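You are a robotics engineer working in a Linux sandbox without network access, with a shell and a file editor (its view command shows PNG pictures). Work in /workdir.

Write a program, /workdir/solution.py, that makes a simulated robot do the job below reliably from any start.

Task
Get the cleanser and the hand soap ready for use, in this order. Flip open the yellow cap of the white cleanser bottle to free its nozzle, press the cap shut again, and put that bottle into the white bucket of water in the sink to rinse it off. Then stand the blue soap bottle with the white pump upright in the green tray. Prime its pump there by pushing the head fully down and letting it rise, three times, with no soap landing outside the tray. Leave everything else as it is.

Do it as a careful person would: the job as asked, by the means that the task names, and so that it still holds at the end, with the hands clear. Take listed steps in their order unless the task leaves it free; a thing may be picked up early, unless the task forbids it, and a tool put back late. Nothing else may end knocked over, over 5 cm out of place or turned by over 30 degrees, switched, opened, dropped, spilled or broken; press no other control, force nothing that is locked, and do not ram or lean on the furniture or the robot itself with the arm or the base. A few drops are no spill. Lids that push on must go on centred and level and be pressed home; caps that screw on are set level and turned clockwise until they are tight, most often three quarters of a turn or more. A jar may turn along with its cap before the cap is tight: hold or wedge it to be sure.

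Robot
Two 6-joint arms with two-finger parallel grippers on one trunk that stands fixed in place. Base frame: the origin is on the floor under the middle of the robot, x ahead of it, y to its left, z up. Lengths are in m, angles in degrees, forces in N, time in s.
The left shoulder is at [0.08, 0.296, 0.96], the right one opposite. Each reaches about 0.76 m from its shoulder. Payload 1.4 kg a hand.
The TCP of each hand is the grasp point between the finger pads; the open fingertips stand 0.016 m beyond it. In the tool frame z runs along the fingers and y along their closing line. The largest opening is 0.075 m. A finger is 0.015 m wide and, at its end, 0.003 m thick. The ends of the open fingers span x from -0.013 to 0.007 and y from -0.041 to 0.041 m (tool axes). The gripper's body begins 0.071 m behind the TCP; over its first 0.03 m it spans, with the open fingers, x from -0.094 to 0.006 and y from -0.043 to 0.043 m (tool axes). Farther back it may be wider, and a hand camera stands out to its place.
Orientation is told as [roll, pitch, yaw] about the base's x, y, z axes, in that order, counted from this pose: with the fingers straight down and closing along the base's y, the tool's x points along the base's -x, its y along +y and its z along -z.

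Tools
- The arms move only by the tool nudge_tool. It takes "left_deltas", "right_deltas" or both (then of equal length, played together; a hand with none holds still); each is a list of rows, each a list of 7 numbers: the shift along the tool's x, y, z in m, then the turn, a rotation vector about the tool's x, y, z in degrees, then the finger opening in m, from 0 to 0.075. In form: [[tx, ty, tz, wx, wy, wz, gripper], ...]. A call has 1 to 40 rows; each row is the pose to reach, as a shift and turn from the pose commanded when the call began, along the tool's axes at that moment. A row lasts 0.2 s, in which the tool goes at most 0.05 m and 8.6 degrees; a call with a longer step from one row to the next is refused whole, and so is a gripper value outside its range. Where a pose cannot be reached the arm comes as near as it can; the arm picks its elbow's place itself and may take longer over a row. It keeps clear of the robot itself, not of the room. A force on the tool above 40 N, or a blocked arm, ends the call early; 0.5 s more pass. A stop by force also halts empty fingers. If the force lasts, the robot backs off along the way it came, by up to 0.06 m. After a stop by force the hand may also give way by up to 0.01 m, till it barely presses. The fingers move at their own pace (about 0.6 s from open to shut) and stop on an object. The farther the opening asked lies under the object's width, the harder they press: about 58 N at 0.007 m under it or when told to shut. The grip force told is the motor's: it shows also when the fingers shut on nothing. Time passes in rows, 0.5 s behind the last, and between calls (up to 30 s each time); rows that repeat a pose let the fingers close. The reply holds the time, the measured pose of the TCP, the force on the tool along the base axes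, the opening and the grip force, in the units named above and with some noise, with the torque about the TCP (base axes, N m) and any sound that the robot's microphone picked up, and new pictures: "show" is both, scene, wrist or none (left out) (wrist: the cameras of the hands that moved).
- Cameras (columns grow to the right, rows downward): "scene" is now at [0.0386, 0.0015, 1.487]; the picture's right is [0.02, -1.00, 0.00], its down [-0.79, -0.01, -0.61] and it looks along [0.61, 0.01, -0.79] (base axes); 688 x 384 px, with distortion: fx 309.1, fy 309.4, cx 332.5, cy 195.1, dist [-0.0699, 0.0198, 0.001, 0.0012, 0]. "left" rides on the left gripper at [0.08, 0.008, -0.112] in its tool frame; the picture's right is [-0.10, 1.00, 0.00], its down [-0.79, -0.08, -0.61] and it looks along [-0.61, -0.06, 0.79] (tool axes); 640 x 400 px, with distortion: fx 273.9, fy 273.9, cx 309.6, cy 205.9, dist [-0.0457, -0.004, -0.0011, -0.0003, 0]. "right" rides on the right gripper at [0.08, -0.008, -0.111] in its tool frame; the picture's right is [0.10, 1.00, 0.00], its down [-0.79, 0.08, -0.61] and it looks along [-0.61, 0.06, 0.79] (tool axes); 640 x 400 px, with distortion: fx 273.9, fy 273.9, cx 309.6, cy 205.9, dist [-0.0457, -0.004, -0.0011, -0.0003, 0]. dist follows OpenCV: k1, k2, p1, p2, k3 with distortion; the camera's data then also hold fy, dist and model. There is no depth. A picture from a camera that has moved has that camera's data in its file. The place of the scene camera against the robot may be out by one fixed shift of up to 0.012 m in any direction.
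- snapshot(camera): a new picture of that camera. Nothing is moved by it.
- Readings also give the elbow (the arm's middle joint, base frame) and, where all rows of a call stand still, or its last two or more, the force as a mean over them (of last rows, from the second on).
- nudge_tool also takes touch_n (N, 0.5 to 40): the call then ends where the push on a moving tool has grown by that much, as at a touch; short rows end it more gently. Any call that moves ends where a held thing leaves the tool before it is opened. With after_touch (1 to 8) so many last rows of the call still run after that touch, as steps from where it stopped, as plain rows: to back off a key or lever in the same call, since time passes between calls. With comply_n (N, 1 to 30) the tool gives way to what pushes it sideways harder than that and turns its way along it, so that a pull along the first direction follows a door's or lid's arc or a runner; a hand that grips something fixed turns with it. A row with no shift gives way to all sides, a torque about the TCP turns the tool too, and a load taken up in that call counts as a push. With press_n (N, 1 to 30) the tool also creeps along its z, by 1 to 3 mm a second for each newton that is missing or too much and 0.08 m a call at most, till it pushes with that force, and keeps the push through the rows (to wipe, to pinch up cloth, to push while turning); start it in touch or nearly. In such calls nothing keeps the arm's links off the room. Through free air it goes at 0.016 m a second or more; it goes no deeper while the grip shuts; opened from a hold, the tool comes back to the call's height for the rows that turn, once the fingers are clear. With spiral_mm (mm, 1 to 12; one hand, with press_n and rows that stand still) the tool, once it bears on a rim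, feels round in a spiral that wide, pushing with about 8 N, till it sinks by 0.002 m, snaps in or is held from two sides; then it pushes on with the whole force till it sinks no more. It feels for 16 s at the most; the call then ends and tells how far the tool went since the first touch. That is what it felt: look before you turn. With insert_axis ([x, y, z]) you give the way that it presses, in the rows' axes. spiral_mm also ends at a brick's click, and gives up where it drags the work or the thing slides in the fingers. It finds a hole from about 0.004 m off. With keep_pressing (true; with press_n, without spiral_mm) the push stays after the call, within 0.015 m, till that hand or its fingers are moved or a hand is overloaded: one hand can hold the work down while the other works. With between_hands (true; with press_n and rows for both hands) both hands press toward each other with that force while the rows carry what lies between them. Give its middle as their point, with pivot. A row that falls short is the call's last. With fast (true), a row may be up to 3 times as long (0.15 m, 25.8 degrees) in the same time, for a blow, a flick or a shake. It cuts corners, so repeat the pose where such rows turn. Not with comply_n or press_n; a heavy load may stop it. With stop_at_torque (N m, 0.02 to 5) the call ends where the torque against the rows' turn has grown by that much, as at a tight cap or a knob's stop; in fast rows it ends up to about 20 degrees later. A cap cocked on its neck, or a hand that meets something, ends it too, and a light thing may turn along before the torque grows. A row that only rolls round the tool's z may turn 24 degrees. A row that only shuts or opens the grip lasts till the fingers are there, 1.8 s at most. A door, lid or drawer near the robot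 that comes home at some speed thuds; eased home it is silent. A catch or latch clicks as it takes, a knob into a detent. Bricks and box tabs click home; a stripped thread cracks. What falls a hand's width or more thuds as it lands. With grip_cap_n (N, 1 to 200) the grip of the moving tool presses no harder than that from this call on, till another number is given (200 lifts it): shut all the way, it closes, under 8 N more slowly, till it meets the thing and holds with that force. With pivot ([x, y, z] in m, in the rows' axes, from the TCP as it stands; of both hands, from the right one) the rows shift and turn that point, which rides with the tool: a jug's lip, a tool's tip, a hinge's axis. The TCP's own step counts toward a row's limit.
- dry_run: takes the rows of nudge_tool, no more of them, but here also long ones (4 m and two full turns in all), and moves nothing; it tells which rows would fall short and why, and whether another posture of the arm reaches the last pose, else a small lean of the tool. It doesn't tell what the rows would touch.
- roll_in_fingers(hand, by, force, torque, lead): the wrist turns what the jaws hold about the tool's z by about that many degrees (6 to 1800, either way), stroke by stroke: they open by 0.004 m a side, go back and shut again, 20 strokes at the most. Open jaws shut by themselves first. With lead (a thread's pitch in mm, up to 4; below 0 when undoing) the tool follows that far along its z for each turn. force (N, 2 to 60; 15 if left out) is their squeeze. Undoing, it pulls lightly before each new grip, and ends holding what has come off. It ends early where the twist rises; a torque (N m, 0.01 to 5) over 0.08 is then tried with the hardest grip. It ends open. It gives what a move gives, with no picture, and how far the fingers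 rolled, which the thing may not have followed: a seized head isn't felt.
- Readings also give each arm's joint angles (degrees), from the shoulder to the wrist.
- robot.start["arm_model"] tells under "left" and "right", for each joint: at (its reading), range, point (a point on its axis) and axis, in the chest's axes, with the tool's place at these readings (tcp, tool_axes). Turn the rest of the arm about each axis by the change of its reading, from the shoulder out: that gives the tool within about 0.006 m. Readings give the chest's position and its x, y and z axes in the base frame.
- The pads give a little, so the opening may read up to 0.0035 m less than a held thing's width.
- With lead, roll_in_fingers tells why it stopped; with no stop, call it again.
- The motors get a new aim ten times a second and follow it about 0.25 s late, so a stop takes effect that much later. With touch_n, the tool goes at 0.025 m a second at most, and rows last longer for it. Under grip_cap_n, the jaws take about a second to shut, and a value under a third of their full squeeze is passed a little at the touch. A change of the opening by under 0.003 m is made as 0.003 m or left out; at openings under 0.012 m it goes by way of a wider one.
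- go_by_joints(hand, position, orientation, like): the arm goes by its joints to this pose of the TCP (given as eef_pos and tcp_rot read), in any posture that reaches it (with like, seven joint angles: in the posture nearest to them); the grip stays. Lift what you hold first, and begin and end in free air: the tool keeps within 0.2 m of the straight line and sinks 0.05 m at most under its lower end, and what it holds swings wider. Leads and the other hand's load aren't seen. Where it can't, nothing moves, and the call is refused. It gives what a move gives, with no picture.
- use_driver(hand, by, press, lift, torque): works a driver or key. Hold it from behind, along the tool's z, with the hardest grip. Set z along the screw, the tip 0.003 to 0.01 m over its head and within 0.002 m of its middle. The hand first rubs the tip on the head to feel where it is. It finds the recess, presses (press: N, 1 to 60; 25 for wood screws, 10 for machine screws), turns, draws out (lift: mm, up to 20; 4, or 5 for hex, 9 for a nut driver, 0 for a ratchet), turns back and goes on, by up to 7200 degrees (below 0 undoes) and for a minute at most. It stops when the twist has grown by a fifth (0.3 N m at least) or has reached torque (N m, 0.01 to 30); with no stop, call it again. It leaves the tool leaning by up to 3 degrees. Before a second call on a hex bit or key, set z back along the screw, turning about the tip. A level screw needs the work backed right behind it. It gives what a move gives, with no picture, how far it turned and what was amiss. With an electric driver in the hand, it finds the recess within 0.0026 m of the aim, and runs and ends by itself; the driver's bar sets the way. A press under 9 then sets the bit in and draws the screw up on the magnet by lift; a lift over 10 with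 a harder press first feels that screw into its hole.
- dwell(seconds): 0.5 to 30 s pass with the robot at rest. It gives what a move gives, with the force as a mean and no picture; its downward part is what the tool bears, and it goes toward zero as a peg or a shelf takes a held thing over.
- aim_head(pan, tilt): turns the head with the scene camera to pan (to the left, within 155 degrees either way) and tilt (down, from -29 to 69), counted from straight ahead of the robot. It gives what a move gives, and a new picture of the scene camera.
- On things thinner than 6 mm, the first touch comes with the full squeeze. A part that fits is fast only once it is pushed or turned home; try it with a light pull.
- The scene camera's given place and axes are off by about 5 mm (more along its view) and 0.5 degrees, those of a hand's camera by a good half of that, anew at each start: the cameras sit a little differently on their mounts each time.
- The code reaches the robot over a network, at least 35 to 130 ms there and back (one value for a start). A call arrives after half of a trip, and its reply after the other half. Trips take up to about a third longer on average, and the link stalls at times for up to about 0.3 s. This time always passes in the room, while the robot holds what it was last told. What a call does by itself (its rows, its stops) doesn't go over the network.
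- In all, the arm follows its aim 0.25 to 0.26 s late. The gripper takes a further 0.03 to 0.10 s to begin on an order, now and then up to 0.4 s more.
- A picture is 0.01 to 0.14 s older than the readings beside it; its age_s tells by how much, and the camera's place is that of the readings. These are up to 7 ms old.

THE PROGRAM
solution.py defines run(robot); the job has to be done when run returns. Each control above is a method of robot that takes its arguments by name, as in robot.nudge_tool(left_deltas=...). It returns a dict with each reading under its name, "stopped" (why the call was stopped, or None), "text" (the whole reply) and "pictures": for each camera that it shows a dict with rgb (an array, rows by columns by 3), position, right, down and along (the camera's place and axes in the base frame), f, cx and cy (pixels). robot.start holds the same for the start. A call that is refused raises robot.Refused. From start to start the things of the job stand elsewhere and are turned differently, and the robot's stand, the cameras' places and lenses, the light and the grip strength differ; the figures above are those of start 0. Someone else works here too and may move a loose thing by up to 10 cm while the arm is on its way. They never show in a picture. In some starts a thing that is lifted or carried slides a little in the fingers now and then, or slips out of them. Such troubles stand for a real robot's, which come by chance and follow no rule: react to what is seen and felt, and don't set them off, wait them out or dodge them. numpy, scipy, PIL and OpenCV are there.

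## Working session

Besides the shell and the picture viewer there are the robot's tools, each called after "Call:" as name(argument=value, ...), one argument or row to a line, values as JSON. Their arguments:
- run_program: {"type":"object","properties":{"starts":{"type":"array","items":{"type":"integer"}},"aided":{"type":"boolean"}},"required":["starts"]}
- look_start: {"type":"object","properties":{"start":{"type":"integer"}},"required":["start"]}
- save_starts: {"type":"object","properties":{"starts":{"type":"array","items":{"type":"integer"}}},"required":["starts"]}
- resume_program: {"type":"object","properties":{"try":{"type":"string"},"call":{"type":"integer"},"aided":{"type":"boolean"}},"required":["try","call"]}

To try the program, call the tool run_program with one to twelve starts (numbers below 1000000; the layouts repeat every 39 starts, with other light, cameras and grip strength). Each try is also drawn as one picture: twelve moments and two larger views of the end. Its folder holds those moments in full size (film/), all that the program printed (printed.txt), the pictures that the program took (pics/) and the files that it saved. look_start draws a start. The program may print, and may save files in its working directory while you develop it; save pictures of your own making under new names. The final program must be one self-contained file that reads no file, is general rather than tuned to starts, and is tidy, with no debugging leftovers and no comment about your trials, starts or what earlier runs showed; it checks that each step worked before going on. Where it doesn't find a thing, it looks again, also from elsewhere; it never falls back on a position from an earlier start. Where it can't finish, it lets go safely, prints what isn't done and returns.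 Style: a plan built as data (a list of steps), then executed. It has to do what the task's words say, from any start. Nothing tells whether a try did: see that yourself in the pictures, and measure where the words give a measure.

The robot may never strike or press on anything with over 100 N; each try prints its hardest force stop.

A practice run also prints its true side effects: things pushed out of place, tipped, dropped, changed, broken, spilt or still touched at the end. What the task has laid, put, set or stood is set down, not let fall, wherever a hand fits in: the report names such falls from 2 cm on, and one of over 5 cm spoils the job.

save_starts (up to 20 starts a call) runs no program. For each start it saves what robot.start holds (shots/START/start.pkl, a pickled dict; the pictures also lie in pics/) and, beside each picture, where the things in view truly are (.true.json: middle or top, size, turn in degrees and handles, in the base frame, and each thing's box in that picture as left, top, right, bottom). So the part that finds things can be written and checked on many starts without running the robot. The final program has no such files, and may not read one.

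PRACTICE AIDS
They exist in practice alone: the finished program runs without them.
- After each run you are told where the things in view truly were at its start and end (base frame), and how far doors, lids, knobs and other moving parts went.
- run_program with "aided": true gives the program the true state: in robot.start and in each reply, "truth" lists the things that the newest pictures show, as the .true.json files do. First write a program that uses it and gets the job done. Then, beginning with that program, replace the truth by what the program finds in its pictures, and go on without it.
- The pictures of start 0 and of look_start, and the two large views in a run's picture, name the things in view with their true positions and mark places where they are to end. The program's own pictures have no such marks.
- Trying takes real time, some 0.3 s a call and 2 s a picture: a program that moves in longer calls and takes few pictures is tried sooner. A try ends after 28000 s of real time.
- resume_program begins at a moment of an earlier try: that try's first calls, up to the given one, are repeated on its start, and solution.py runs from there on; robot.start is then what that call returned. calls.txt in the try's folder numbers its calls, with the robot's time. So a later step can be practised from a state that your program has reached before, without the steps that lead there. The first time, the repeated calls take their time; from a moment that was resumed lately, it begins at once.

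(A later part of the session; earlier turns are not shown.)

Call:
run_program(
  starts=[1024,1025,1026,1027,1028,1029,1030,1031],
)

```text
start 1024: the program ran to its end; ended at 242 s after 186 calls; force stops 0; side effects: none; picture: runs/047_start1024/film.png
truly, at the start (base frame, m): cream cleanser flip lid middle [0.647, -0.259, 1.038], turned to -0.0 degrees (shut 0.0, open 150.0); cream cleanser middle [0.647, -0.259, 0.931], turned -139.0 degrees; bucket middle [0.703, 0.029, 0.751], turned -84.0 degrees; hand soap bottle middle [0.756, -0.249, 0.894], turned 172.0 degrees; hand soap pump middle [0.759, -0.248, 0.976], slid to -0.0 (shut 0.0, open 0.009); peg tray middle [0.505, -0.404, 0.934], turned 171.0 degrees
truly, at the end (base frame, m): cream cleanser flip lid middle [0.653, -0.048, 0.836], turned to -0.0 degrees (shut 0.0, open 150.0); cream cleanser middle [0.653, -0.048, 0.729], turned -173.0 degrees; bucket middle [0.701, 0.028, 0.751], turned -84.0 degrees; hand soap bottle middle [0.476, -0.402, 0.984], turned 149.0 degrees; hand soap pump middle [0.479, -0.403, 1.066], slid to -0.0 (shut 0.0, open 0.009); peg tray middle [0.505, -0.404, 0.934], turned 171.0 degrees; soil level dial middle [0.631, -0.604, 1.024], turned to 76.0 degrees (shut 0.0, open 114.0); washer lid middle [0.317, -0.861, 0.911], turned to -0.0 degrees (shut 0.0, open 103.0); wash temperature dial middle [0.631, -0.712, 1.024], turned to 76.0 degrees (shut 0.0, open 114.0)
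truly, parts that move: cream cleanser flip lid turns from 0 (shut) to 150 (open) degrees: -0 at the start, -0 to 147 on the way, -0 at the end; hand soap pump slides from 0 (shut) to 9 (open) mm: -0 at the start, -0 to 9 on the way, -0 at the end; soil level dial turns from 0 (shut) to 114 (open) degrees: 76 at the start, 76 to 76 on the way, 76 at the end; bucket handle turns from 0 (shut) to 164 (open) degrees: -0 at the start, -0 to -0 on the way, -0 at the end; wash temperature dial turns from 0 (shut) to 114 (open) degrees: 76 at the start, 76 to 76 on the way, 76 at the end; washer lid turns from 0 (shut) to 103 (open) degrees: -0 at the start, -0 to -0 on the way, -0 at the end; swivel spout turns from -35 (shut) to 60 (open) degrees: 35.5 at the start, 35.5 to 35.5 on the way, 35.5 at the end; cold tap handle turns from 0 (shut) to 80 (open) degrees: 0 at the start, 0 to 0 on the way, 0 at the end
All steps are done.

start 1025: the program ran to its end; ended at 315 s after 244 calls; force stops 0; side effects: none; picture: runs/047_start1025/film.png
truly, at the start (base frame, m): cream cleanser flip lid middle [0.651, -0.22, 1.038], turned to -0.0 degrees (shut 0.0, open 150.0); cream cleanser middle [0.651, -0.22, 0.931], turned -12.0 degrees; bucket middle [0.703, 0.079, 0.751], turned -84.0 degrees; hand soap bottle middle [0.809, -0.2, 0.894], turned 101.0 degrees; hand soap pump middle [0.81, -0.203, 0.976], slid to -0.0 (shut 0.0, open 0.009); peg tray middle [0.55, -0.365, 0.934], turned 0.0 degrees; soil level dial middle [0.631, -0.554, 1.024], turned to 76.0 degrees (shut 0.0, open 114.0)
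truly, at the end (base frame, m): cream cleanser flip lid middle [0.677, -0.013, 0.836], turned to -0.0 degrees (shut 0.0, open 150.0); cream cleanser middle [0.676, -0.013, 0.729], turned 38.0 degrees; bucket middle [0.702, 0.079, 0.751], turned -84.0 degrees; hand soap bottle middle [0.505, -0.362, 0.984], turned 139.0 degrees; hand soap pump middle [0.508, -0.363, 1.066], slid to -0.0 (shut 0.0, open 0.009); peg tray middle [0.55, -0.365, 0.934], turned 0.0 degrees; soil level dial middle [0.631, -0.554, 1.024], turned to 76.0 degrees (shut 0.0, open 114.0); washer lid middle [0.317, -0.811, 0.911], turned to -0.0 degrees (shut 0.0, open 103.0); wash temperature dial middle [0.631, -0.662, 1.024], turned to 76.0 degrees (shut 0.0, open 114.0)
truly, parts that move: cream cleanser flip lid turns from 0 (shut) to 150 (open) degrees: -0 at the start, -0 to 141.4 on the way, -0 at the end; hand soap pump slides from 0 (shut) to 9 (open) mm: -0 at the start, -0 to 9 on the way, -0 at the end; soil level dial turns from 0 (shut) to 114 (open) degrees: 76 at the start, 76 to 76 on the way, 76 at the end; outlet test button slides from 0 (shut) to 2 (open) mm: -0 at the start, -0 to -0 on the way, -0 at the end; outlet reset button slides from 0 (shut) to 2 (open) mm: -0 at the start, -0 to -0 on the way, -0 at the end; wash temperature dial turns from 0 (shut) to 114 (open) degrees: 76 at the start, 76 to 76 on the way, 76 at the end; bucket handle turns from 0 (shut) to 164 (open) degrees: -0 at the start, -0 to -0 on the way, -0 at the end; washer lid turns from 0 (shut) to 103 (open) degrees: -0 at the start, -0 to -0 on the way, -0 at the end
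Could not put the cleanser into the bucket: stopped in row 7 (right hand): the held thing left the tool; the commanded pose is now the measured one
All steps are done.

start 1026: the program ran to its end; ended at 228 s after 173 calls; force stops 0; side effects: none; picture: runs/047_start1026/film.png
truly, at the start (base frame, m): cream cleanser flip lid middle [0.584, -0.206, 1.038], turned to -0.0 degrees (shut 0.0, open 150.0); cream cleanser middle [0.584, -0.206, 0.931], turned 34.0 degrees; bucket middle [0.653, 0.079, 0.751], turned -84.0 degrees; hand soap bottle middle [0.745, -0.214, 0.894], turned 132.0 degrees; hand soap pump middle [0.748, -0.216, 0.976], slid to -0.0 (shut 0.0, open 0.009); peg tray middle [0.567, -0.376, 0.934], turned -3.0 degrees; bucket handle middle [0.667, -0.056, 0.886], turned to -0.0 degrees (shut 0.0, open 164.0); tall plastic cup middle [0.665, -0.132, 0.695], turned -90.0 degrees; soil level dial middle [0.581, -0.554, 1.024], turned to 76.0 degrees (shut 0.0, open 114.0)
truly, at the end (base frame, m): cream cleanser flip lid middle [0.67, 0.113, 0.836], turned to -0.0 degrees (shut 0.0, open 150.0); cream cleanser middle [0.67, 0.113, 0.729], turned 57.0 degrees; bucket middle [0.653, 0.079, 0.751], turned -84.0 degrees; hand soap bottle middle [0.515, -0.373, 0.984], turned 126.0 degrees; hand soap pump middle [0.517, -0.375, 1.066], slid to -0.0 (shut 0.0, open 0.009); soil level dial middle [0.581, -0.554, 1.024], turned to 76.0 degrees (shut 0.0, open 114.0); peg tray middle [0.567, -0.376, 0.934], turned -3.0 degrees; wash temperature dial middle [0.581, -0.662, 1.024], turned to 76.0 degrees (shut 0.0, open 114.0); washer lid middle [0.267, -0.811, 0.911], turned to -0.0 degrees (shut 0.0, open 103.0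)
truly, parts that move: cream cleanser flip lid turns from 0 (shut) to 150 (open) degrees: -0 at the start, -0 to 143.5 on the way, -0 at the end; hand soap pump slides from 0 (shut) to 9 (open) mm: -0 at the start, -0 to 9 on the way, -0 at the end; bucket handle turns from 0 (shut) to 164 (open) degrees: -0 at the start, -0 to -0 on the way, -0 at the end; soil level dial turns from 0 (shut) to 114 (open) degrees: 76 at the start, 76 to 76 on the way, 76 at the end; outlet test button slides from 0 (shut) to 2 (open) mm: -0 at the start, -0 to -0 on the way, -0 at the end; outlet reset button slides from 0 (shut) to 2 (open) mm: -0 at the start, -0 to -0 on the way, -0 at the end; swivel spout turns from -35 (shut) to 60 (open) degrees: 35.5 at the start, 35.5 to 35.5 on the way, 35.5 at the end; wash temperature dial turns from 0 (shut) to 114 (open) degrees: 76 at the start, 76 to 76 on the way, 76 at the end
All steps are done.

start 1027: the program ran to its end; ended at 236 s after 174 calls; force stops 0; side effects: none; picture: runs/047_start1027/film.png
truly, at the start (base frame, m): cream cleanser flip lid middle [0.637, -0.205, 1.038], turned to -0.0 degrees (shut 0.0, open 150.0); cream cleanser middle [0.637, -0.205, 0.931], turned -158.0 degrees; bucket middle [0.632, 0.079, 0.751], turned -1.0 degrees; hand soap bottle middle [0.776, -0.218, 0.894], turned -86.0 degrees; hand soap pump middle [0.774, -0.215, 0.976], slid to -0.0 (shut 0.0, open 0.009); peg tray middle [0.556, -0.36, 0.934], turned 176.0 degrees; tall plastic cup middle [0.665, -0.132, 0.695], turned -90.0 degrees; soil level dial middle [0.581, -0.554, 1.024], turned to 76.0 degrees (shut 0.0, open 114.0)
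truly, at the end (base frame, m): cream cleanser flip lid middle [0.645, 0.109, 0.836], turned to -0.0 degrees (shut 0.0, open 150.0); cream cleanser middle [0.646, 0.108, 0.729], turned -155.0 degrees; bucket middle [0.632, 0.079, 0.751], turned -1.0 degrees; hand soap bottle middle [0.536, -0.356, 0.984], turned -41.0 degrees; peg tray top [0.556, -0.36, 0.918], turned 176.0 degrees; hand soap pump middle [0.533, -0.355, 1.066], slid to -0.0 (shut 0.0, open 0.009); soil level dial middle [0.581, -0.554, 1.024], turned to 76.0 degrees (shut 0.0, open 114.0); peg tray middle [0.556, -0.36, 0.934], turned 176.0 degrees; wash temperature dial middle [0.581, -0.662, 1.024], turned to 76.0 degrees (shut 0.0, open 114.0); washer lid middle [0.267, -0.811, 0.911], turned to -0.0 degrees (shut 0.0, open 103.0)
truly, parts that move: cream cleanser flip lid turns from 0 (shut) to 150 (open) degrees: -0 at the start, -0 to 140.5 on the way, -0 at the end; hand soap pump slides from 0 (shut) to 9 (open) mm: -0 at the start, -0 to 9 on the way, -0 at the end; soil level dial turns from 0 (shut) to 114 (open) degrees: 76 at the start, 76 to 76 on the way, 76 at the end; bucket handle turns from 0 (shut) to 164 (open) degrees: 0 at the start, 0 to 0 on the way, 0 at the end; swivel spout turns from -35 (shut) to 60 (open) degrees: 35.5 at the start, 35.5 to 35.5 on the way, 35.5 at the end; wash temperature dial turns from 0 (shut) to 114 (open) degrees: 76 at the start, 76 to 76 on the way, 76 at the end; washer lid turns from 0 (shut) to 103 (open) degrees: -0 at the start, -0 to -0 on the way, -0 at the end; castile soap pump slides from 0 (shut) to 9 (open) mm: -0 at the start, -0 to -0 on the way, -0 at the end
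All steps are done.

start 1028: the program ran to its end; ended at 225 s after 173 calls; force stops 0; side effects: none; picture: runs/047_start1028/film.png
truly, at the start (base frame, m): cream cleanser flip lid middle [0.561, -0.212, 1.038], turned to -0.0 degrees (shut 0.0, open 150.0); cream cleanser middle [0.561, -0.211, 0.931], turned 20.0 degrees; bucket middle [0.653, 0.079, 0.751], turned -84.0 degrees; hand soap bottle middle [0.761, -0.207, 0.894], turned 113.0 degrees; hand soap pump middle [0.763, -0.209, 0.976], slid to -0.0 (shut 0.0, open 0.009); peg tray middle [0.5, -0.365, 0.934], turned 0.0 degrees; bucket handle middle [0.667, -0.056, 0.886], turned to -0.0 degrees (shut 0.0, open 164.0); tall plastic cup middle [0.665, -0.132, 0.695], turned -90.0 degrees; soil level dial middle [0.581, -0.554, 1.024], turned to 76.0 degrees (shut 0.0, open 114.0)
truly, at the end (base frame, m): cream cleanser flip lid middle [0.668, 0.108, 0.836], turned to -0.0 degrees (shut 0.0, open 150.0); cream cleanser middle [0.667, 0.108, 0.729], turned 61.0 degrees; bucket middle [0.653, 0.079, 0.751], turned -84.0 degrees; hand soap bottle middle [0.48, -0.367, 0.984], turned 133.0 degrees; peg tray top [0.5, -0.365, 0.918], turned 0.0 degrees; hand soap pump middle [0.483, -0.368, 1.066], slid to -0.0 (shut 0.0, open 0.009); peg tray middle [0.5, -0.365, 0.934], turned 0.0 degrees; soil level dial middle [0.581, -0.554, 1.024], turned to 76.0 degrees (shut 0.0, open 114.0); wash temperature dial middle [0.581, -0.662, 1.024], turned to 76.0 degrees (shut 0.0, open 114.0); washer lid middle [0.267, -0.811, 0.911], turned to -0.0 degrees (shut 0.0, open 103.0)
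truly, parts that move: cream cleanser flip lid turns from 0 (shut) to 150 (open) degrees: -0 at the start, -0 to 148.9 on the way, -0 at the end; hand soap pump slides from 0 (shut) to 9 (open) mm: -0 at the start, -0 to 9 on the way, -0 at the end; bucket handle turns from 0 (shut) to 164 (open) degrees: -0 at the start, -0 to -0 on the way, -0 at the end; soil level dial turns from 0 (shut) to 114 (open) degrees: 76 at the start, 76 to 76 on the way, 76 at the end; outlet test button slides from 0 (shut) to 2 (open) mm: -0 at the start, -0 to -0 on the way, -0 at the end; outlet reset button slides from 0 (shut) to 2 (open) mm: -0 at the start, -0 to -0 on the way, -0 at the end; swivel spout turns from -35 (shut) to 60 (open) degrees: 35.5 at the start, 35.5 to 35.5 on the way, 35.5 at the end; wash temperature dial turns from 0 (shut) to 114 (open) degrees: 76 at the start, 76 to 76 on the way, 76 at the end
All steps are done.

start 1029: the program ran to its end; ended at 246 s after 176 calls; force stops 0; side effects: none; picture: runs/047_start1029/film.png
truly, at the start (base frame, m): cream cleanser flip lid middle [0.588, -0.206, 1.038], turned to -0.0 degrees (shut 0.0, open 150.0); cream cleanser middle [0.588, -0.206, 0.931], turned 46.0 degrees; bucket middle [0.653, 0.079, 0.751], turned -84.0 degrees; hand soap bottle middle [0.718, -0.219, 0.894], turned -117.0 degrees; hand soap pump middle [0.719, -0.216, 0.976], slid to -0.0 (shut 0.0, open 0.009); peg tray middle [0.575, -0.374, 0.934], turned 2.0 degrees; bucket handle middle [0.667, -0.056, 0.886], turned to -0.0 degrees (shut 0.0, open 164.0); tall plastic cup middle [0.665, -0.132, 0.695], turned -90.0 degrees; soil level dial middle [0.581, -0.554, 1.024], turned to 76.0 degrees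 (shut 0.0, open 114.0)
truly, at the end (base frame, m): cream cleanser flip lid middle [0.632, 0.114, 0.836], turned to -0.0 degrees (shut 0.0, open 150.0); cream cleanser middle [0.631, 0.114, 0.729], turned 6.0 degrees; bucket middle [0.653, 0.079, 0.751], turned -84.0 degrees; hand soap bottle middle [0.534, -0.381, 0.984], turned -178.0 degrees; hand soap pump middle [0.537, -0.379, 1.066], slid to -0.0 (shut 0.0, open 0.009); soil level dial middle [0.581, -0.554, 1.024], turned to 76.0 degrees (shut 0.0, open 114.0); peg tray middle [0.575, -0.374, 0.934], turned 2.0 degrees; wash temperature dial middle [0.581, -0.662, 1.024], turned to 76.0 degrees (shut 0.0, open 114.0); washer lid middle [0.267, -0.811, 0.911], turned to -0.0 degrees (shut 0.0, open 103.0); washer cycle dial middle [0.577, -0.815, 1.015], turned to 0.0 degrees (shut 0.0, open 225.0)
truly, parts that move: cream cleanser flip lid turns from 0 (shut) to 150 (open) degrees: -0 at the start, -0 to 149.2 on the way, -0 at the end; hand soap pump slides from 0 (shut) to 9 (open) mm: -0 at the start, -0 to 9 on the way, -0 at the end; bucket handle turns from 0 (shut) to 164 (open) degrees: -0 at the start, -0 to -0 on the way, -0 at the end; soil level dial turns from 0 (shut) to 114 (open) degrees: 76 at the start, 76 to 76 on the way, 76 at the end; wash temperature dial turns from 0 (shut) to 114 (open) degrees: 76 at the start, 76 to 76 on the way, 76 at the end; washer lid turns from 0 (shut) to 103 (open) degrees: -0 at the start, -0 to -0 on the way, -0 at the end; swivel spout turns from -35 (shut) to 60 (open) degrees: 35.5 at the start, 35.5 to 35.5 on the way, 35.5 at the end; castile soap pump slides from 0 (shut) to 9 (open) mm: -0 at the start, -0 to -0 on the way, -0 at the end
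All steps are done.

start 1030: the program ran to its end; ended at 224 s after 171 calls; force stops 0; side effects: none; picture: runs/047_start1030/film.png
truly, at the start (base frame, m): cream cleanser flip lid middle [0.583, -0.217, 1.038], turned to -0.0 degrees (shut 0.0, open 150.0); cream cleanser middle [0.583, -0.217, 0.931], turned 4.0 degrees; bucket middle [0.653, 0.079, 0.751], turned -84.0 degrees; hand soap bottle middle [0.706, -0.204, 0.894], turned -158.0 degrees; hand soap pump middle [0.709, -0.202, 0.976], slid to -0.0 (shut 0.0, open 0.009); peg tray middle [0.5, -0.365, 0.934], turned 0.0 degrees; bucket handle middle [0.667, -0.056, 0.886], turned to -0.0 degrees (shut 0.0, open 164.0); tall plastic cup middle [0.665, -0.132, 0.695], turned -90.0 degrees; soil level dial middle [0.581, -0.554, 1.024], turned to 76.0 degrees (shut 0.0, open 114.0)
truly, at the end (base frame, m): cream cleanser flip lid middle [0.61, 0.021, 0.836], turned to -0.0 degrees (shut 0.0, open 150.0); cream cleanser middle [0.61, 0.021, 0.729], turned 12.0 degrees; bucket middle [0.653, 0.079, 0.751], turned -84.0 degrees; hand soap bottle middle [0.479, -0.361, 0.984], turned 169.0 degrees; peg tray top [0.5, -0.365, 0.918], turned 0.0 degrees; hand soap pump middle [0.482, -0.361, 1.066], slid to -0.0 (shut 0.0, open 0.009); peg tray middle [0.5, -0.365, 0.934], turned 0.0 degrees; soil level dial middle [0.581, -0.554, 1.024], turned to 76.0 degrees (shut 0.0, open 114.0); wash temperature dial middle [0.581, -0.662, 1.024], turned to 76.0 degrees (shut 0.0, open 114.0); washer lid middle [0.267, -0.811, 0.911], turned to -0.0 degrees (shut 0.0, open 103.0)
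truly, parts that move: cream cleanser flip lid turns from 0 (shut) to 150 (open) degrees: -0 at the start, -0 to 145.1 on the way, -0 at the end; hand soap pump slides from 0 (shut) to 9 (open) mm: -0 at the start, -0 to 9 on the way, -0 at the end; bucket handle turns from 0 (shut) to 164 (open) degrees: -0 at the start, -0 to -0 on the way, -0 at the end; soil level dial turns from 0 (shut) to 114 (open) degrees: 76 at the start, 76 to 76 on the way, 76 at the end; outlet test button slides from 0 (shut) to 2 (open) mm: -0 at the start, -0 to -0 on the way, -0 at the end; outlet reset button slides from 0 (shut) to 2 (open) mm: -0 at the start, -0 to -0 on the way, -0 at the end; swivel spout turns from -35 (shut) to 60 (open) degrees: 35.5 at the start, 35.5 to 35.5 on the way, 35.5 at the end; wash temperature dial turns from 0 (shut) to 114 (open) degrees: 76 at the start, 76 to 76 on the way, 76 at the end
All steps are done.

start 1031: the program ran to its end; ended at 257 s after 201 calls; force stops 0; side effects: none; picture: runs/047_start1031/film.png
truly, at the start (base frame, m): cream cleanser flip lid middle [0.614, -0.219, 1.038], turned to -0.0 degrees (shut 0.0, open 150.0); cream cleanser middle [0.614, -0.219, 0.931], turned -11.0 degrees; bucket middle [0.653, 0.079, 0.751], turned -84.0 degrees; hand soap bottle middle [0.759, -0.203, 0.894], turned -7.0 degrees; hand soap pump middle [0.756, -0.204, 0.976], slid to -0.0 (shut 0.0, open 0.009); peg tray middle [0.5, -0.365, 0.934], turned 0.0 degrees; bucket handle middle [0.667, -0.056, 0.886], turned to -0.0 degrees (shut 0.0, open 164.0); tall plastic cup middle [0.665, -0.132, 0.695], turned -90.0 degrees; soil level dial middle [0.581, -0.554, 1.024], turned to 76.0 degrees (shut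 0.0, open 114.0)
truly, at the end (base frame, m): cream cleanser flip lid middle [0.618, 0.106, 0.836], turned to -0.0 degrees (shut 0.0, open 150.0); cream cleanser middle [0.618, 0.106, 0.729], turned 16.0 degrees; bucket middle [0.653, 0.079, 0.751], turned -84.0 degrees; hand soap bottle middle [0.503, -0.376, 0.984], turned -26.0 degrees; peg tray top [0.5, -0.365, 0.918], turned 0.0 degrees; hand soap pump middle [0.5, -0.375, 1.066], slid to -0.0 (shut 0.0, open 0.009); peg tray middle [0.5, -0.365, 0.934], turned 0.0 degrees; soil level dial middle [0.581, -0.554, 1.024], turned to 76.0 degrees (shut 0.0, open 114.0); wash temperature dial middle [0.581, -0.662, 1.024], turned to 76.0 degrees (shut 0.0, open 114.0); washer lid middle [0.267, -0.811, 0.911], turned to -0.0 degrees (shut 0.0, open 103.0)
truly, parts that move: cream cleanser flip lid turns from 0 (shut) to 150 (open) degrees: -0 at the start, -0 to 143.4 on the way, -0 at the end; hand soap pump slides from 0 (shut) to 9 (open) mm: -0 at the start, -0 to 9 on the way, -0 at the end; bucket handle turns from 0 (shut) to 164 (open) degrees: -0 at the start, -0 to -0 on the way, -0 at the end; soil level dial turns from 0 (shut) to 114 (open) degrees: 76 at the start, 76 to 76 on the way, 76 at the end; outlet test button slides from 0 (shut) to 2 (open) mm: -0 at the start, -0 to -0 on the way, -0 at the end; swivel spout turns from -35 (shut) to 60 (open) degrees: 35.5 at the start, 35.5 to 35.5 on the way, 35.5 at the end; wash temperature dial turns from 0 (shut) to 114 (open) degrees: 76 at the start, 76 to 76 on the way, 76 at the end; washer lid turns from 0 (shut) to 103 (open) degrees: -0 at the start, -0 to -0 on the way, -0 at the end
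Could not stand the soap in the tray: stopped in row 7 (right hand): the held thing left the tool; the commanded pose is now the measured one
All steps are done.
```

View /workdir/runs/047_start1025/film.png

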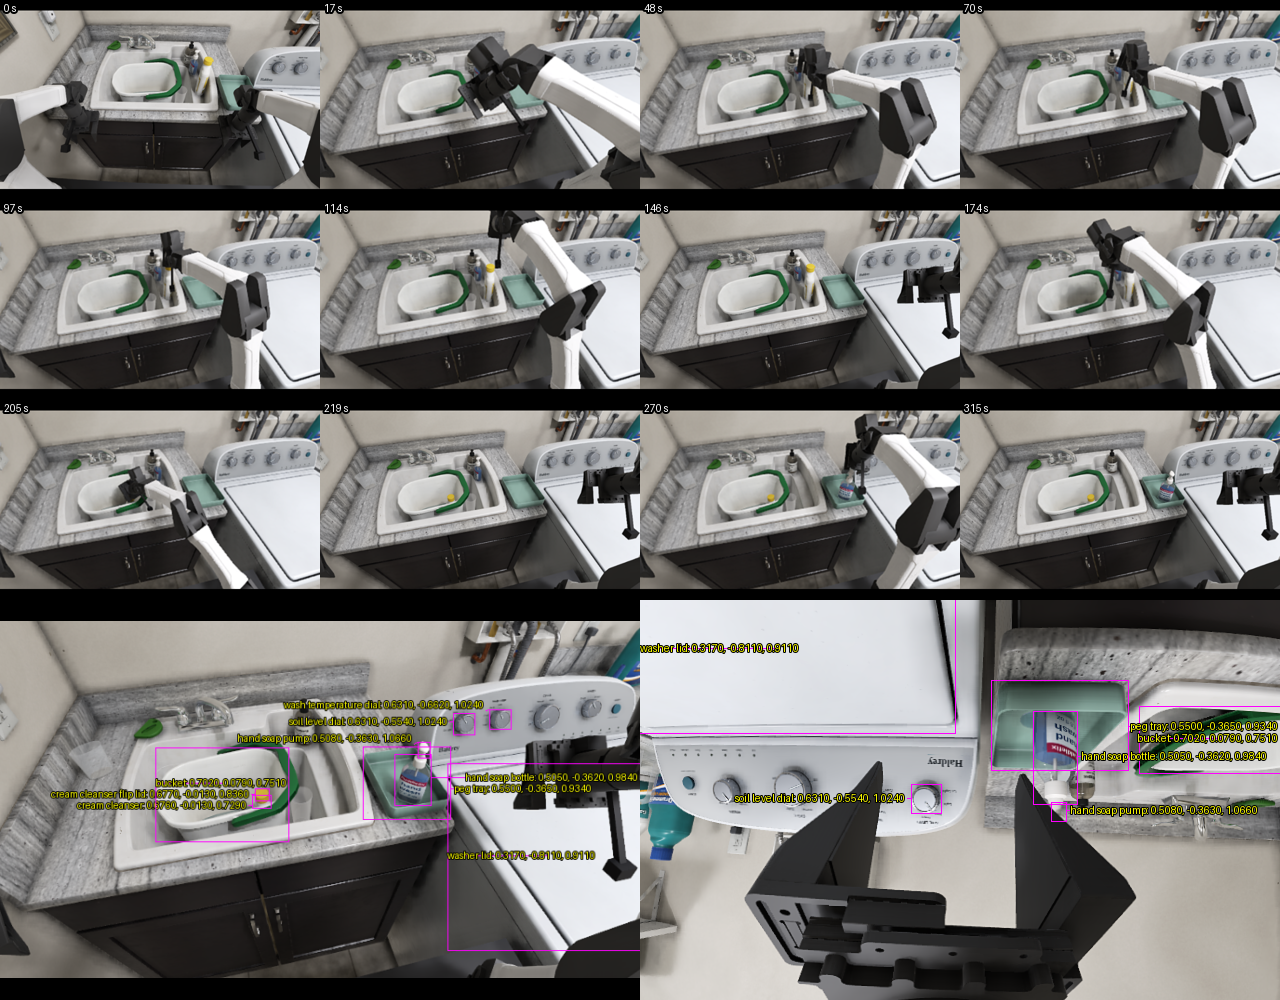

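Call:
run_program(
  starts=[1032,1033,1034,1035,1036,1037,1038],
)

```text
start 1032: the program ran to its end; ended at 224 s after 170 calls; force stops 0; side effects: none; picture: runs/048_start1032/film.png
truly, at the start (base frame, m): cream cleanser flip lid middle [0.653, -0.248, 1.038], turned to -0.0 degrees (shut 0.0, open 150.0); cream cleanser middle [0.653, -0.248, 0.931], turned -1.0 degrees; bucket middle [0.703, 0.029, 0.751], turned -84.0 degrees; hand soap bottle middle [0.748, -0.251, 0.894], turned 99.0 degrees; hand soap pump middle [0.749, -0.254, 0.976], slid to -0.0 (shut 0.0, open 0.009); peg tray middle [0.494, -0.431, 0.934], turned -177.0 degrees; bucket handle middle [0.717, -0.106, 0.886], turned to -0.0 degrees (shut 0.0, open 164.0)
truly, at the end (base frame, m): cream cleanser flip lid middle [0.676, 0.053, 0.836], turned to -0.0 degrees (shut 0.0, open 150.0); cream cleanser middle [0.676, 0.053, 0.729], turned 9.0 degrees; bucket middle [0.703, 0.029, 0.751], turned -84.0 degrees; hand soap bottle middle [0.471, -0.421, 0.984], turned 130.0 degrees; hand soap pump middle [0.473, -0.423, 1.066], slid to -0.0 (shut 0.0, open 0.009); peg tray middle [0.494, -0.432, 0.934], turned -177.0 degrees; soil level dial middle [0.631, -0.604, 1.024], turned to 76.0 degrees (shut 0.0, open 114.0); wash temperature dial middle [0.631, -0.712, 1.024], turned to 76.0 degrees (shut 0.0, open 114.0); washer lid middle [0.317, -0.861, 0.911], turned to -0.0 degrees (shut 0.0, open 103.0)
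truly, parts that move: cream cleanser flip lid turns from 0 (shut) to 150 (open) degrees: -0 at the start, -0 to 141.4 on the way, -0 at the end; hand soap pump slides from 0 (shut) to 9 (open) mm: -0 at the start, -0 to 9 on the way, -0 at the end; bucket handle turns from 0 (shut) to 164 (open) degrees: -0 at the start, -0 to -0 on the way, -0 at the end; soil level dial turns from 0 (shut) to 114 (open) degrees: 76 at the start, 76 to 76 on the way, 76 at the end; wash temperature dial turns from 0 (shut) to 114 (open) degrees: 76 at the start, 76 to 76 on the way, 76 at the end; washer lid turns from 0 (shut) to 103 (open) degrees: -0 at the start, -0 to -0 on the way, -0 at the end; swivel spout turns from -35 (shut) to 60 (open) degrees: 35.5 at the start, 35.5 to 35.5 on the way, 35.5 at the end; cold tap handle turns from 0 (shut) to 80 (open) degrees: 0 at the start, 0 to 0 on the way, 0 at the end
All steps are done.

start 1033: the program ran to its end; ended at 230 s after 167 calls; force stops 0; side effects: none; picture: runs/048_start1033/film.png
truly, at the start (base frame, m): cream cleanser flip lid middle [0.596, -0.248, 1.038], turned to -0.0 degrees (shut 0.0, open 150.0); cream cleanser middle [0.596, -0.248, 0.931], turned -8.0 degrees; bucket middle [0.703, 0.029, 0.751], turned -84.0 degrees; hand soap bottle middle [0.75, -0.26, 0.894], turned 6.0 degrees; hand soap pump middle [0.747, -0.261, 0.976], slid to -0.0 (shut 0.0, open 0.009); peg tray middle [0.55, -0.415, 0.934], turned 0.0 degrees
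truly, at the end (base frame, m): cream cleanser flip lid middle [0.687, 0.069, 0.836], turned to -0.0 degrees (shut 0.0, open 150.0); cream cleanser middle [0.687, 0.069, 0.729], turned 17.0 degrees; bucket middle [0.703, 0.029, 0.751], turned -84.0 degrees; hand soap bottle middle [0.536, -0.41, 0.984], turned -25.0 degrees; peg tray top [0.55, -0.415, 0.918], turned 0.0 degrees; hand soap pump middle [0.533, -0.409, 1.066], slid to -0.0 (shut 0.0, open 0.009); peg tray middle [0.55, -0.415, 0.934], turned 0.0 degrees; soil level dial middle [0.631, -0.604, 1.024], turned to 76.0 degrees (shut 0.0, open 114.0); wash temperature dial middle [0.631, -0.712, 1.024], turned to 76.0 degrees (shut 0.0, open 114.0); washer lid middle [0.317, -0.861, 0.911], turned to -0.0 degrees (shut 0.0, open 103.0)
truly, parts that move: cream cleanser flip lid turns from 0 (shut) to 150 (open) degrees: -0 at the start, -0 to 142.9 on the way, -0 at the end; hand soap pump slides from 0 (shut) to 9 (open) mm: -0 at the start, -0 to 9 on the way, -0 at the end; soil level dial turns from 0 (shut) to 114 (open) degrees: 76 at the start, 76 to 76 on the way, 76 at the end; bucket handle turns from 0 (shut) to 164 (open) degrees: -0 at the start, -0 to -0 on the way, -0 at the end; wash temperature dial turns from 0 (shut) to 114 (open) degrees: 76 at the start, 76 to 76 on the way, 76 at the end; washer lid turns from 0 (shut) to 103 (open) degrees: -0 at the start, -0 to -0 on the way, -0 at the end; swivel spout turns from -35 (shut) to 60 (open) degrees: 35.5 at the start, 35.5 to 35.5 on the way, 35.5 at the end; cold tap handle turns from 0 (shut) to 80 (open) degrees: 0 at the start, 0 to 0 on the way, 0 at the end
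All steps are done.

start 1034: the program ran to its end; ended at 313 s after 244 calls; force stops 0; side effects: none; picture: runs/048_start1034/film.png
truly, at the start (base frame, m): cream cleanser flip lid middle [0.668, -0.201, 1.038], turned to -0.0 degrees (shut 0.0, open 150.0); cream cleanser middle [0.668, -0.201, 0.931], turned 9.0 degrees; bucket middle [0.703, 0.079, 0.751], turned -84.0 degrees; hand soap bottle middle [0.799, -0.209, 0.894], turned 138.0 degrees; hand soap pump middle [0.802, -0.21, 0.976], slid to -0.0 (shut 0.0, open 0.009); peg tray middle [0.572, -0.362, 0.934], turned 169.0 degrees; soil level dial middle [0.631, -0.554, 1.024], turned to 76.0 degrees (shut 0.0, open 114.0)
truly, at the end (base frame, m): cream cleanser flip lid middle [0.673, -0.021, 0.836], turned to -0.0 degrees (shut 0.0, open 150.0); cream cleanser middle [0.672, -0.02, 0.729], turned 42.0 degrees; bucket middle [0.704, 0.079, 0.751], turned -84.0 degrees; hand soap bottle middle [0.516, -0.354, 0.984], turned 129.0 degrees; hand soap pump middle [0.518, -0.356, 1.066], slid to -0.0 (shut 0.0, open 0.009); peg tray middle [0.572, -0.362, 0.934], turned 169.0 degrees; soil level dial middle [0.631, -0.554, 1.024], turned to 76.0 degrees (shut 0.0, open 114.0); washer lid middle [0.317, -0.811, 0.911], turned to -0.0 degrees (shut 0.0, open 103.0); wash temperature dial middle [0.631, -0.662, 1.024], turned to 76.0 degrees (shut 0.0, open 114.0)
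truly, parts that move: cream cleanser flip lid turns from 0 (shut) to 150 (open) degrees: -0 at the start, -0 to 140.9 on the way, -0 at the end; hand soap pump slides from 0 (shut) to 9 (open) mm: -0 at the start, -0 to 9 on the way, -0 at the end; soil level dial turns from 0 (shut) to 114 (open) degrees: 76 at the start, 76 to 76 on the way, 76 at the end; wash temperature dial turns from 0 (shut) to 114 (open) degrees: 76 at the start, 76 to 76 on the way, 76 at the end; bucket handle turns from 0 (shut) to 164 (open) degrees: -0 at the start, -0 to -0 on the way, -0 at the end; washer lid turns from 0 (shut) to 103 (open) degrees: -0 at the start, -0 to -0 on the way, -0 at the end; swivel spout turns from -35 (shut) to 60 (open) degrees: 35.5 at the start, 35.5 to 35.5 on the way, 35.5 at the end; castile soap pump slides from 0 (shut) to 9 (open) mm: -0 at the start, -0 to -0 on the way, -0 at the end
Could not put the cleanser into the bucket: stopped in row 7 (right hand): the held thing left the tool; the commanded pose is now the measured one
All steps are done.

start 1035: the program ran to its end; ended at 259 s after 196 calls; force stops 0; side effects: none; picture: runs/048_start1035/film.png
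truly, at the start (base frame, m): cream cleanser flip lid middle [0.632, -0.263, 1.038], turned to -0.0 degrees (shut 0.0, open 150.0); cream cleanser middle [0.632, -0.263, 0.931], turned -155.0 degrees; bucket middle [0.653, 0.029, 0.751], turned -84.0 degrees; hand soap bottle middle [0.755, -0.257, 0.894], turned -11.0 degrees; hand soap pump middle [0.752, -0.257, 0.976], slid to -0.0 (shut 0.0, open 0.009); peg tray middle [0.5, -0.415, 0.934], turned 0.0 degrees; bucket handle middle [0.667, -0.106, 0.886], turned to -0.0 degrees (shut 0.0, open 164.0); tall plastic cup middle [0.665, -0.182, 0.695], turned -90.0 degrees; measuring cup middle [0.727, 0.362, 0.957], turned -63.0 degrees
truly, at the end (base frame, m): cream cleanser flip lid middle [0.703, 0.043, 0.836], turned to -0.0 degrees (shut 0.0, open 150.0); cream cleanser middle [0.703, 0.042, 0.729], turned -139.0 degrees; bucket middle [0.653, 0.029, 0.751], turned -84.0 degrees; hand soap bottle middle [0.506, -0.417, 0.984], turned -33.0 degrees; peg tray top [0.5, -0.415, 0.918], turned 0.0 degrees; hand soap pump middle [0.503, -0.416, 1.066], slid to -0.0 (shut 0.0, open 0.009); peg tray middle [0.5, -0.415, 0.934], turned 0.0 degrees; soil level dial middle [0.581, -0.604, 1.024], turned to 76.0 degrees (shut 0.0, open 114.0); wash temperature dial middle [0.581, -0.712, 1.024], turned to 76.0 degrees (shut 0.0, open 114.0); washer lid middle [0.267, -0.861, 0.911], turned to -0.0 degrees (shut 0.0, open 103.0)
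truly, parts that move: cream cleanser flip lid turns from 0 (shut) to 150 (open) degrees: -0 at the start, -0 to 144.5 on the way, -0 at the end; hand soap pump slides from 0 (shut) to 9 (open) mm: -0 at the start, -0 to 9 on the way, -0 at the end; bucket handle turns from 0 (shut) to 164 (open) degrees: -0 at the start, -0 to -0 on the way, -0 at the end; outlet test button slides from 0 (shut) to 2 (open) mm: -0 at the start, -0 to -0 on the way, -0 at the end; outlet reset button slides from 0 (shut) to 2 (open) mm: -0 at the start, -0 to -0 on the way, -0 at the end; soil level dial turns from 0 (shut) to 114 (open) degrees: 76 at the start, 76 to 76 on the way, 76 at the end; wash temperature dial turns from 0 (shut) to 114 (open) degrees: 76 at the start, 76 to 76 on the way, 76 at the end; washer lid turns from 0 (shut) to 103 (open) degrees: -0 at the start, -0 to -0 on the way, -0 at the end
All steps are done.

start 1036: the program ran to its end; ended at 232 s after 172 calls; force stops 0; side effects: none; picture: runs/048_start1036/film.png
truly, at the start (base frame, m): cream cleanser flip lid middle [0.561, -0.212, 1.038], turned to -0.0 degrees (shut 0.0, open 150.0); cream cleanser middle [0.561, -0.211, 0.931], turned 20.0 degrees; bucket middle [0.647, 0.115, 0.751], turned 93.0 degrees; hand soap bottle middle [0.66, -0.199, 0.894], turned -6.0 degrees; hand soap pump middle [0.657, -0.2, 0.976], slid to -0.0 (shut 0.0, open 0.009); peg tray middle [0.5, -0.365, 0.934], turned 0.0 degrees; bucket handle middle [0.64, 0.251, 0.886], turned to -0.0 degrees (shut 0.0, open 164.0); tall plastic cup middle [0.665, -0.132, 0.695], turned -90.0 degrees; soil level dial middle [0.581, -0.554, 1.024], turned to 76.0 degrees (shut 0.0, open 114.0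)
truly, at the end (base frame, m): cream cleanser flip lid middle [0.613, 0.05, 0.836], turned to -0.0 degrees (shut 0.0, open 150.0); cream cleanser middle [0.613, 0.05, 0.729], turned 15.0 degrees; bucket middle [0.647, 0.115, 0.751], turned 93.0 degrees; hand soap bottle middle [0.514, -0.375, 0.984], turned -23.0 degrees; peg tray top [0.5, -0.365, 0.918], turned 0.0 degrees; hand soap pump middle [0.511, -0.375, 1.066], slid to -0.0 (shut 0.0, open 0.009); peg tray middle [0.5, -0.365, 0.934], turned 0.0 degrees; soil level dial middle [0.581, -0.554, 1.024], turned to 76.0 degrees (shut 0.0, open 114.0); wash temperature dial middle [0.581, -0.662, 1.024], turned to 76.0 degrees (shut 0.0, open 114.0); washer lid middle [0.267, -0.811, 0.911], turned to -0.0 degrees (shut 0.0, open 103.0)
truly, parts that move: cream cleanser flip lid turns from 0 (shut) to 150 (open) degrees: -0 at the start, -0 to 145.3 on the way, -0 at the end; hand soap pump slides from 0 (shut) to 9 (open) mm: -0 at the start, -0 to 9 on the way, -0 at the end; bucket handle turns from 0 (shut) to 164 (open) degrees: -0 at the start, -0 to -0 on the way, -0 at the end; soil level dial turns from 0 (shut) to 114 (open) degrees: 76 at the start, 76 to 76 on the way, 76 at the end; outlet test button slides from 0 (shut) to 2 (open) mm: -0 at the start, -0 to -0 on the way, -0 at the end; outlet reset button slides from 0 (shut) to 2 (open) mm: -0 at the start, -0 to -0 on the way, -0 at the end; swivel spout turns from -35 (shut) to 60 (open) degrees: 35.5 at the start, 35.5 to 35.5 on the way, 35.5 at the end; wash temperature dial turns from 0 (shut) to 114 (open) degrees: 76 at the start, 76 to 76 on the way, 76 at the end
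All steps are done.

start 1037: the program ran to its end; ended at 233 s after 178 calls; force stops 0; side effects: none; picture: runs/048_start1037/film.png
truly, at the start (base frame, m): cream cleanser flip lid middle [0.576, -0.246, 1.038], turned to -0.0 degrees (shut 0.0, open 150.0); cream cleanser middle [0.576, -0.246, 0.931], turned 3.0 degrees; bucket middle [0.653, 0.029, 0.751], turned -84.0 degrees; hand soap bottle middle [0.754, -0.26, 0.894], turned 173.0 degrees; hand soap pump middle [0.757, -0.259, 0.976], slid to -0.0 (shut 0.0, open 0.009); peg tray middle [0.5, -0.415, 0.934], turned 0.0 degrees; bucket handle middle [0.667, -0.106, 0.886], turned to -0.0 degrees (shut 0.0, open 164.0); tall plastic cup middle [0.665, -0.182, 0.695], turned -90.0 degrees; measuring cup middle [0.727, 0.362, 0.957], turned -63.0 degrees
truly, at the end (base frame, m): cream cleanser flip lid middle [0.674, 0.057, 0.836], turned to -0.0 degrees (shut 0.0, open 150.0); cream cleanser middle [0.674, 0.057, 0.729], turned 60.0 degrees; bucket middle [0.653, 0.029, 0.751], turned -84.0 degrees; hand soap bottle middle [0.481, -0.422, 0.984], turned 148.0 degrees; peg tray top [0.5, -0.415, 0.918], turned 0.0 degrees; hand soap pump middle [0.484, -0.423, 1.066], slid to -0.0 (shut 0.0, open 0.009); peg tray middle [0.5, -0.415, 0.934], turned 0.0 degrees; soil level dial middle [0.581, -0.604, 1.024], turned to 76.0 degrees (shut 0.0, open 114.0); wash temperature dial middle [0.581, -0.712, 1.024], turned to 76.0 degrees (shut 0.0, open 114.0); washer lid middle [0.267, -0.861, 0.911], turned to -0.0 degrees (shut 0.0, open 103.0)
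truly, parts that move: cream cleanser flip lid turns from 0 (shut) to 150 (open) degrees: -0 at the start, -0 to 142.8 on the way, -0 at the end; hand soap pump slides from 0 (shut) to 9 (open) mm: -0 at the start, -0 to 9 on the way, -0 at the end; bucket handle turns from 0 (shut) to 164 (open) degrees: -0 at the start, -0 to -0 on the way, -0 at the end; soil level dial turns from 0 (shut) to 114 (open) degrees: 76 at the start, 76 to 76 on the way, 76 at the end; wash temperature dial turns from 0 (shut) to 114 (open) degrees: 76 at the start, 76 to 76 on the way, 76 at the end; washer lid turns from 0 (shut) to 103 (open) degrees: -0 at the start, -0 to -0 on the way, -0 at the end; swivel spout turns from -35 (shut) to 60 (open) degrees: 35.5 at the start, 35.5 to 35.5 on the way, 35.5 at the end; castile soap pump slides from 0 (shut) to 9 (open) mm: -0 at the start, -0 to -0 on the way, -0 at the end
All steps are done.

start 1038: the program ran to its end; ended at 266 s after 186 calls; force stops 0; side effects: none; picture: runs/048_start1038/film.png
truly, at the start (base frame, m): cream cleanser flip lid middle [0.591, -0.205, 1.038], turned to -0.0 degrees (shut 0.0, open 150.0); cream cleanser middle [0.591, -0.205, 0.931], turned -93.0 degrees; bucket middle [0.603, 0.079, 0.751], turned -84.0 degrees; hand soap bottle middle [0.697, -0.204, 0.894], turned 143.0 degrees; peg tray top [0.557, -0.378, 0.918], turned 179.0 degrees; hand soap pump middle [0.7, -0.205, 0.976], slid to -0.0 (shut 0.0, open 0.009); soil level dial middle [0.531, -0.554, 1.024], turned to 76.0 degrees (shut 0.0, open 114.0); peg tray middle [0.557, -0.378, 0.934], turned 179.0 degrees; wash temperature dial middle [0.531, -0.662, 1.024], turned to 76.0 degrees (shut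 0.0, open 114.0); washer lid middle [0.217, -0.811, 0.911], turned to -0.0 degrees (shut 0.0, open 103.0); measuring cup middle [0.677, 0.412, 0.957], turned -63.0 degrees; night light middle [0.614, 0.48, 1.216], turned 0.0 degrees
truly, at the end (base frame, m): cream cleanser flip lid middle [0.637, 0.091, 0.836], turned to -0.0 degrees (shut 0.0, open 150.0); cream cleanser middle [0.637, 0.091, 0.729], turned -123.0 degrees; bucket middle [0.603, 0.079, 0.751], turned -84.0 degrees; hand soap bottle middle [0.518, -0.375, 0.984], turned 142.0 degrees; hand soap pump middle [0.522, -0.376, 1.066], slid to -0.0 (shut 0.0, open 0.009); soil level dial middle [0.531, -0.554, 1.024], turned to 76.0 degrees (shut 0.0, open 114.0); wash temperature dial middle [0.531, -0.662, 1.024], turned to 76.0 degrees (shut 0.0, open 114.0); peg tray middle [0.557, -0.378, 0.934], turned 179.0 degrees; washer lid middle [0.217, -0.811, 0.911], turned to -0.0 degrees (shut 0.0, open 103.0); washer cycle dial middle [0.527, -0.815, 1.015], turned to 0.0 degrees (shut 0.0, open 225.0); outlet test button middle [0.613, 0.493, 1.168], slid to -0.0 (shut 0.0, open 0.002); outlet reset button middle [0.613, 0.493, 1.177], slid to -0.0 (shut 0.0, open 0.002); night light middle [0.614, 0.48, 1.216], turned 0.0 degrees
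truly, parts that move: cream cleanser flip lid turns from 0 (shut) to 150 (open) degrees: -0 at the start, -0 to 144.1 on the way, -0 at the end; hand soap pump slides from 0 (shut) to 9 (open) mm: -0 at the start, -0 to 9 on the way, -0 at the end; soil level dial turns from 0 (shut) to 114 (open) degrees: 76 at the start, 76 to 76 on the way, 76 at the end; wash temperature dial turns from 0 (shut) to 114 (open) degrees: 76 at the start, 76 to 76 on the way, 76 at the end; washer lid turns from 0 (shut) to 103 (open) degrees: -0 at the start, -0 to -0 on the way, -0 at the end; washer cycle dial turns from 0 (shut) to 225 (open) degrees: 0 at the start, 0 to 0 on the way, 0 at the end; swivel spout turns from -35 (shut) to 60 (open) degrees: 35.5 at the start, 35.5 to 35.5 on the way, 35.5 at the end; outlet test button slides from 0 (shut) to 2 (open) mm: -0 at the start, -0 to -0 on the way, -0 at the end
All steps are done.
```

```bash
cd /workdir && cmp solution.py final_v2.py.txt && echo same; grep -n "^def \|^class \|^PLAN\|^TRIES" solution.py | sed -n 1,140p; echo; tail -n 45 runs/048_start1035/calls.txt | cut -c1-200
```

```text
same
20:class Failed(Exception):
26:def turn(vector):
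31:def turn_vector(matrix):
35:def pose(position=(0, 0, 0), axes=np.eye(3)):
41:def inverse(frame):
45:def apply(frame, points):
49:def shifted(frame, shift):
53:def turned(frame, vector, about):
58:def blend(a, b, share):
63:def gap(a, b):
68:def unit(vector):
72:def wrap(angle, period=360.0):
76:def bearing(vector):
80:def toward(angle):
98:def aimed(heading, dip, roll=0.0):
103:def chain(side, joints):
117:def joints_for(side, tool):
132:def joint_margin(side, tool):
138:def give(side, joints, force, at=(0, 0, 0), torque=(0, 0, 0)):
147:def camera_frame(picture):
152:class View:
224:def picture_shift(a, b):
231:def blobs(mask, least):
238:def pixels_of(mask):
242:def locate(views, colour, height, near=(0.62, -0.2), reach=0.32):
250:def ring(radius, height=0.0, count=48):
255:def outline(view, patch):
282:def lid_swing(cap, angle):
287:def beyond_hull(view, edge, points):
293:def cap_misfit(view, edge, cap, angle=0.0, lid_parts=(LID,)):
303:def see_cap(view):
318:def label_points():
330:def see_tab(views, top):
342:def see_lid(view, cap, at_most=LID_RANGE):
373:def lathed(*profile):
378:def soap_section(depth, scale=1.0):
392:def silhouette(view, frame, bodies):
410:def edge_match(view, spots, expected):
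415:def outline_match(views, frame, bodies):
419:def pump_matches(view, pump, reach):
427:def see_pump(views, guess, reach=0.025):
450:def see_nozzle(sightings):
463:def see_held_soap(view, pump, heading):
480:def see_stroke(view, pump):
508:def handle_line():
519:def descend(cost, start, steps):
527:def deepest(cost, starts, steps):
531:def upright(x, y, yaw, z=0.0):
535:def see_bucket(*views):
556:def tray_outline(half_x, half_y, height):
565:def see_tray(view):
581:def see_counter_edge(scene):
591:def matched_sights(views):
611:def fit_hand(side, views, mount):
646:def load(force=(0, 0, 0), at=(0, 0, 0), torque=(0, 0, 0)):
651:def finger_bodies(opening):
659:class Arm:
773:class Rig:
812:def hand_balls(opening):
824:def placed(frame, balls):
828:def arm_balls(tool, hand):
834:def beyond_box(points, half_x, half_y, corner):
840:def clear_of(balls, beside, top):
847:def beyond_bucket_wall(local):
852:def clear_of_bucket(balls, bucket):
858:def shortfall(value, wanted):
862:def trailing(tool, exerted):
868:def search(cost, low, high, tries=400, best=3):
881:class Room:
949:def natural_heading(place):
953:def backed(tool, distance):
957:def tip_at(place, axes):
961:def needed(thing, name):
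967:class Job:
1473:PLAN = [
1485:TRIES = 4
1488:def attempt(job, *actions):
1498:def run(robot):

152 208.7 s snapshot
153 210.2 s nudge_tool
154 211.2 s nudge_tool
155 212.2 s nudge_tool
156 213.2 s nudge_tool
157 214.2 s nudge_tool
158 215.3 s nudge_tool
159 218.9 s nudge_tool
160 219.0 s snapshot
161 219.1 s snapshot
162 221.3 s nudge_tool
163 222.5 s nudge_tool
164 223.5 s snapshot
165 223.6 s snapshot
166 224.8 s snapshot
167 224.9 s snapshot
168 225.8 s nudge_tool
169 226.8 s nudge_tool
170 227.8 s nudge_tool
171 228.8 s nudge_tool
172 229.8 s nudge_tool
173 231.0 s nudge_tool
174 234.7 s nudge_tool
175 234.8 s snapshot
176 234.8 s snapshot
177 237.1 s nudge_tool
178 238.3 s nudge_tool
179 239.3 s snapshot
180 239.4 s snapshot
181 240.6 s snapshot
182 240.7 s snapshot
183 241.6 s nudge_tool
184 242.6 s nudge_tool
185 243.8 s nudge_tool
186 244.8 s nudge_tool
187 245.8 s nudge_tool
188 246.9 s nudge_tool
189 250.7 s nudge_tool
190 250.7 s snapshot
191 250.8 s snapshot
192 253.1 s nudge_tool
193 254.2 s nudge_tool
194 255.2 s snapshot
195 255.3 s snapshot
196 258.9 s nudge_tool
```

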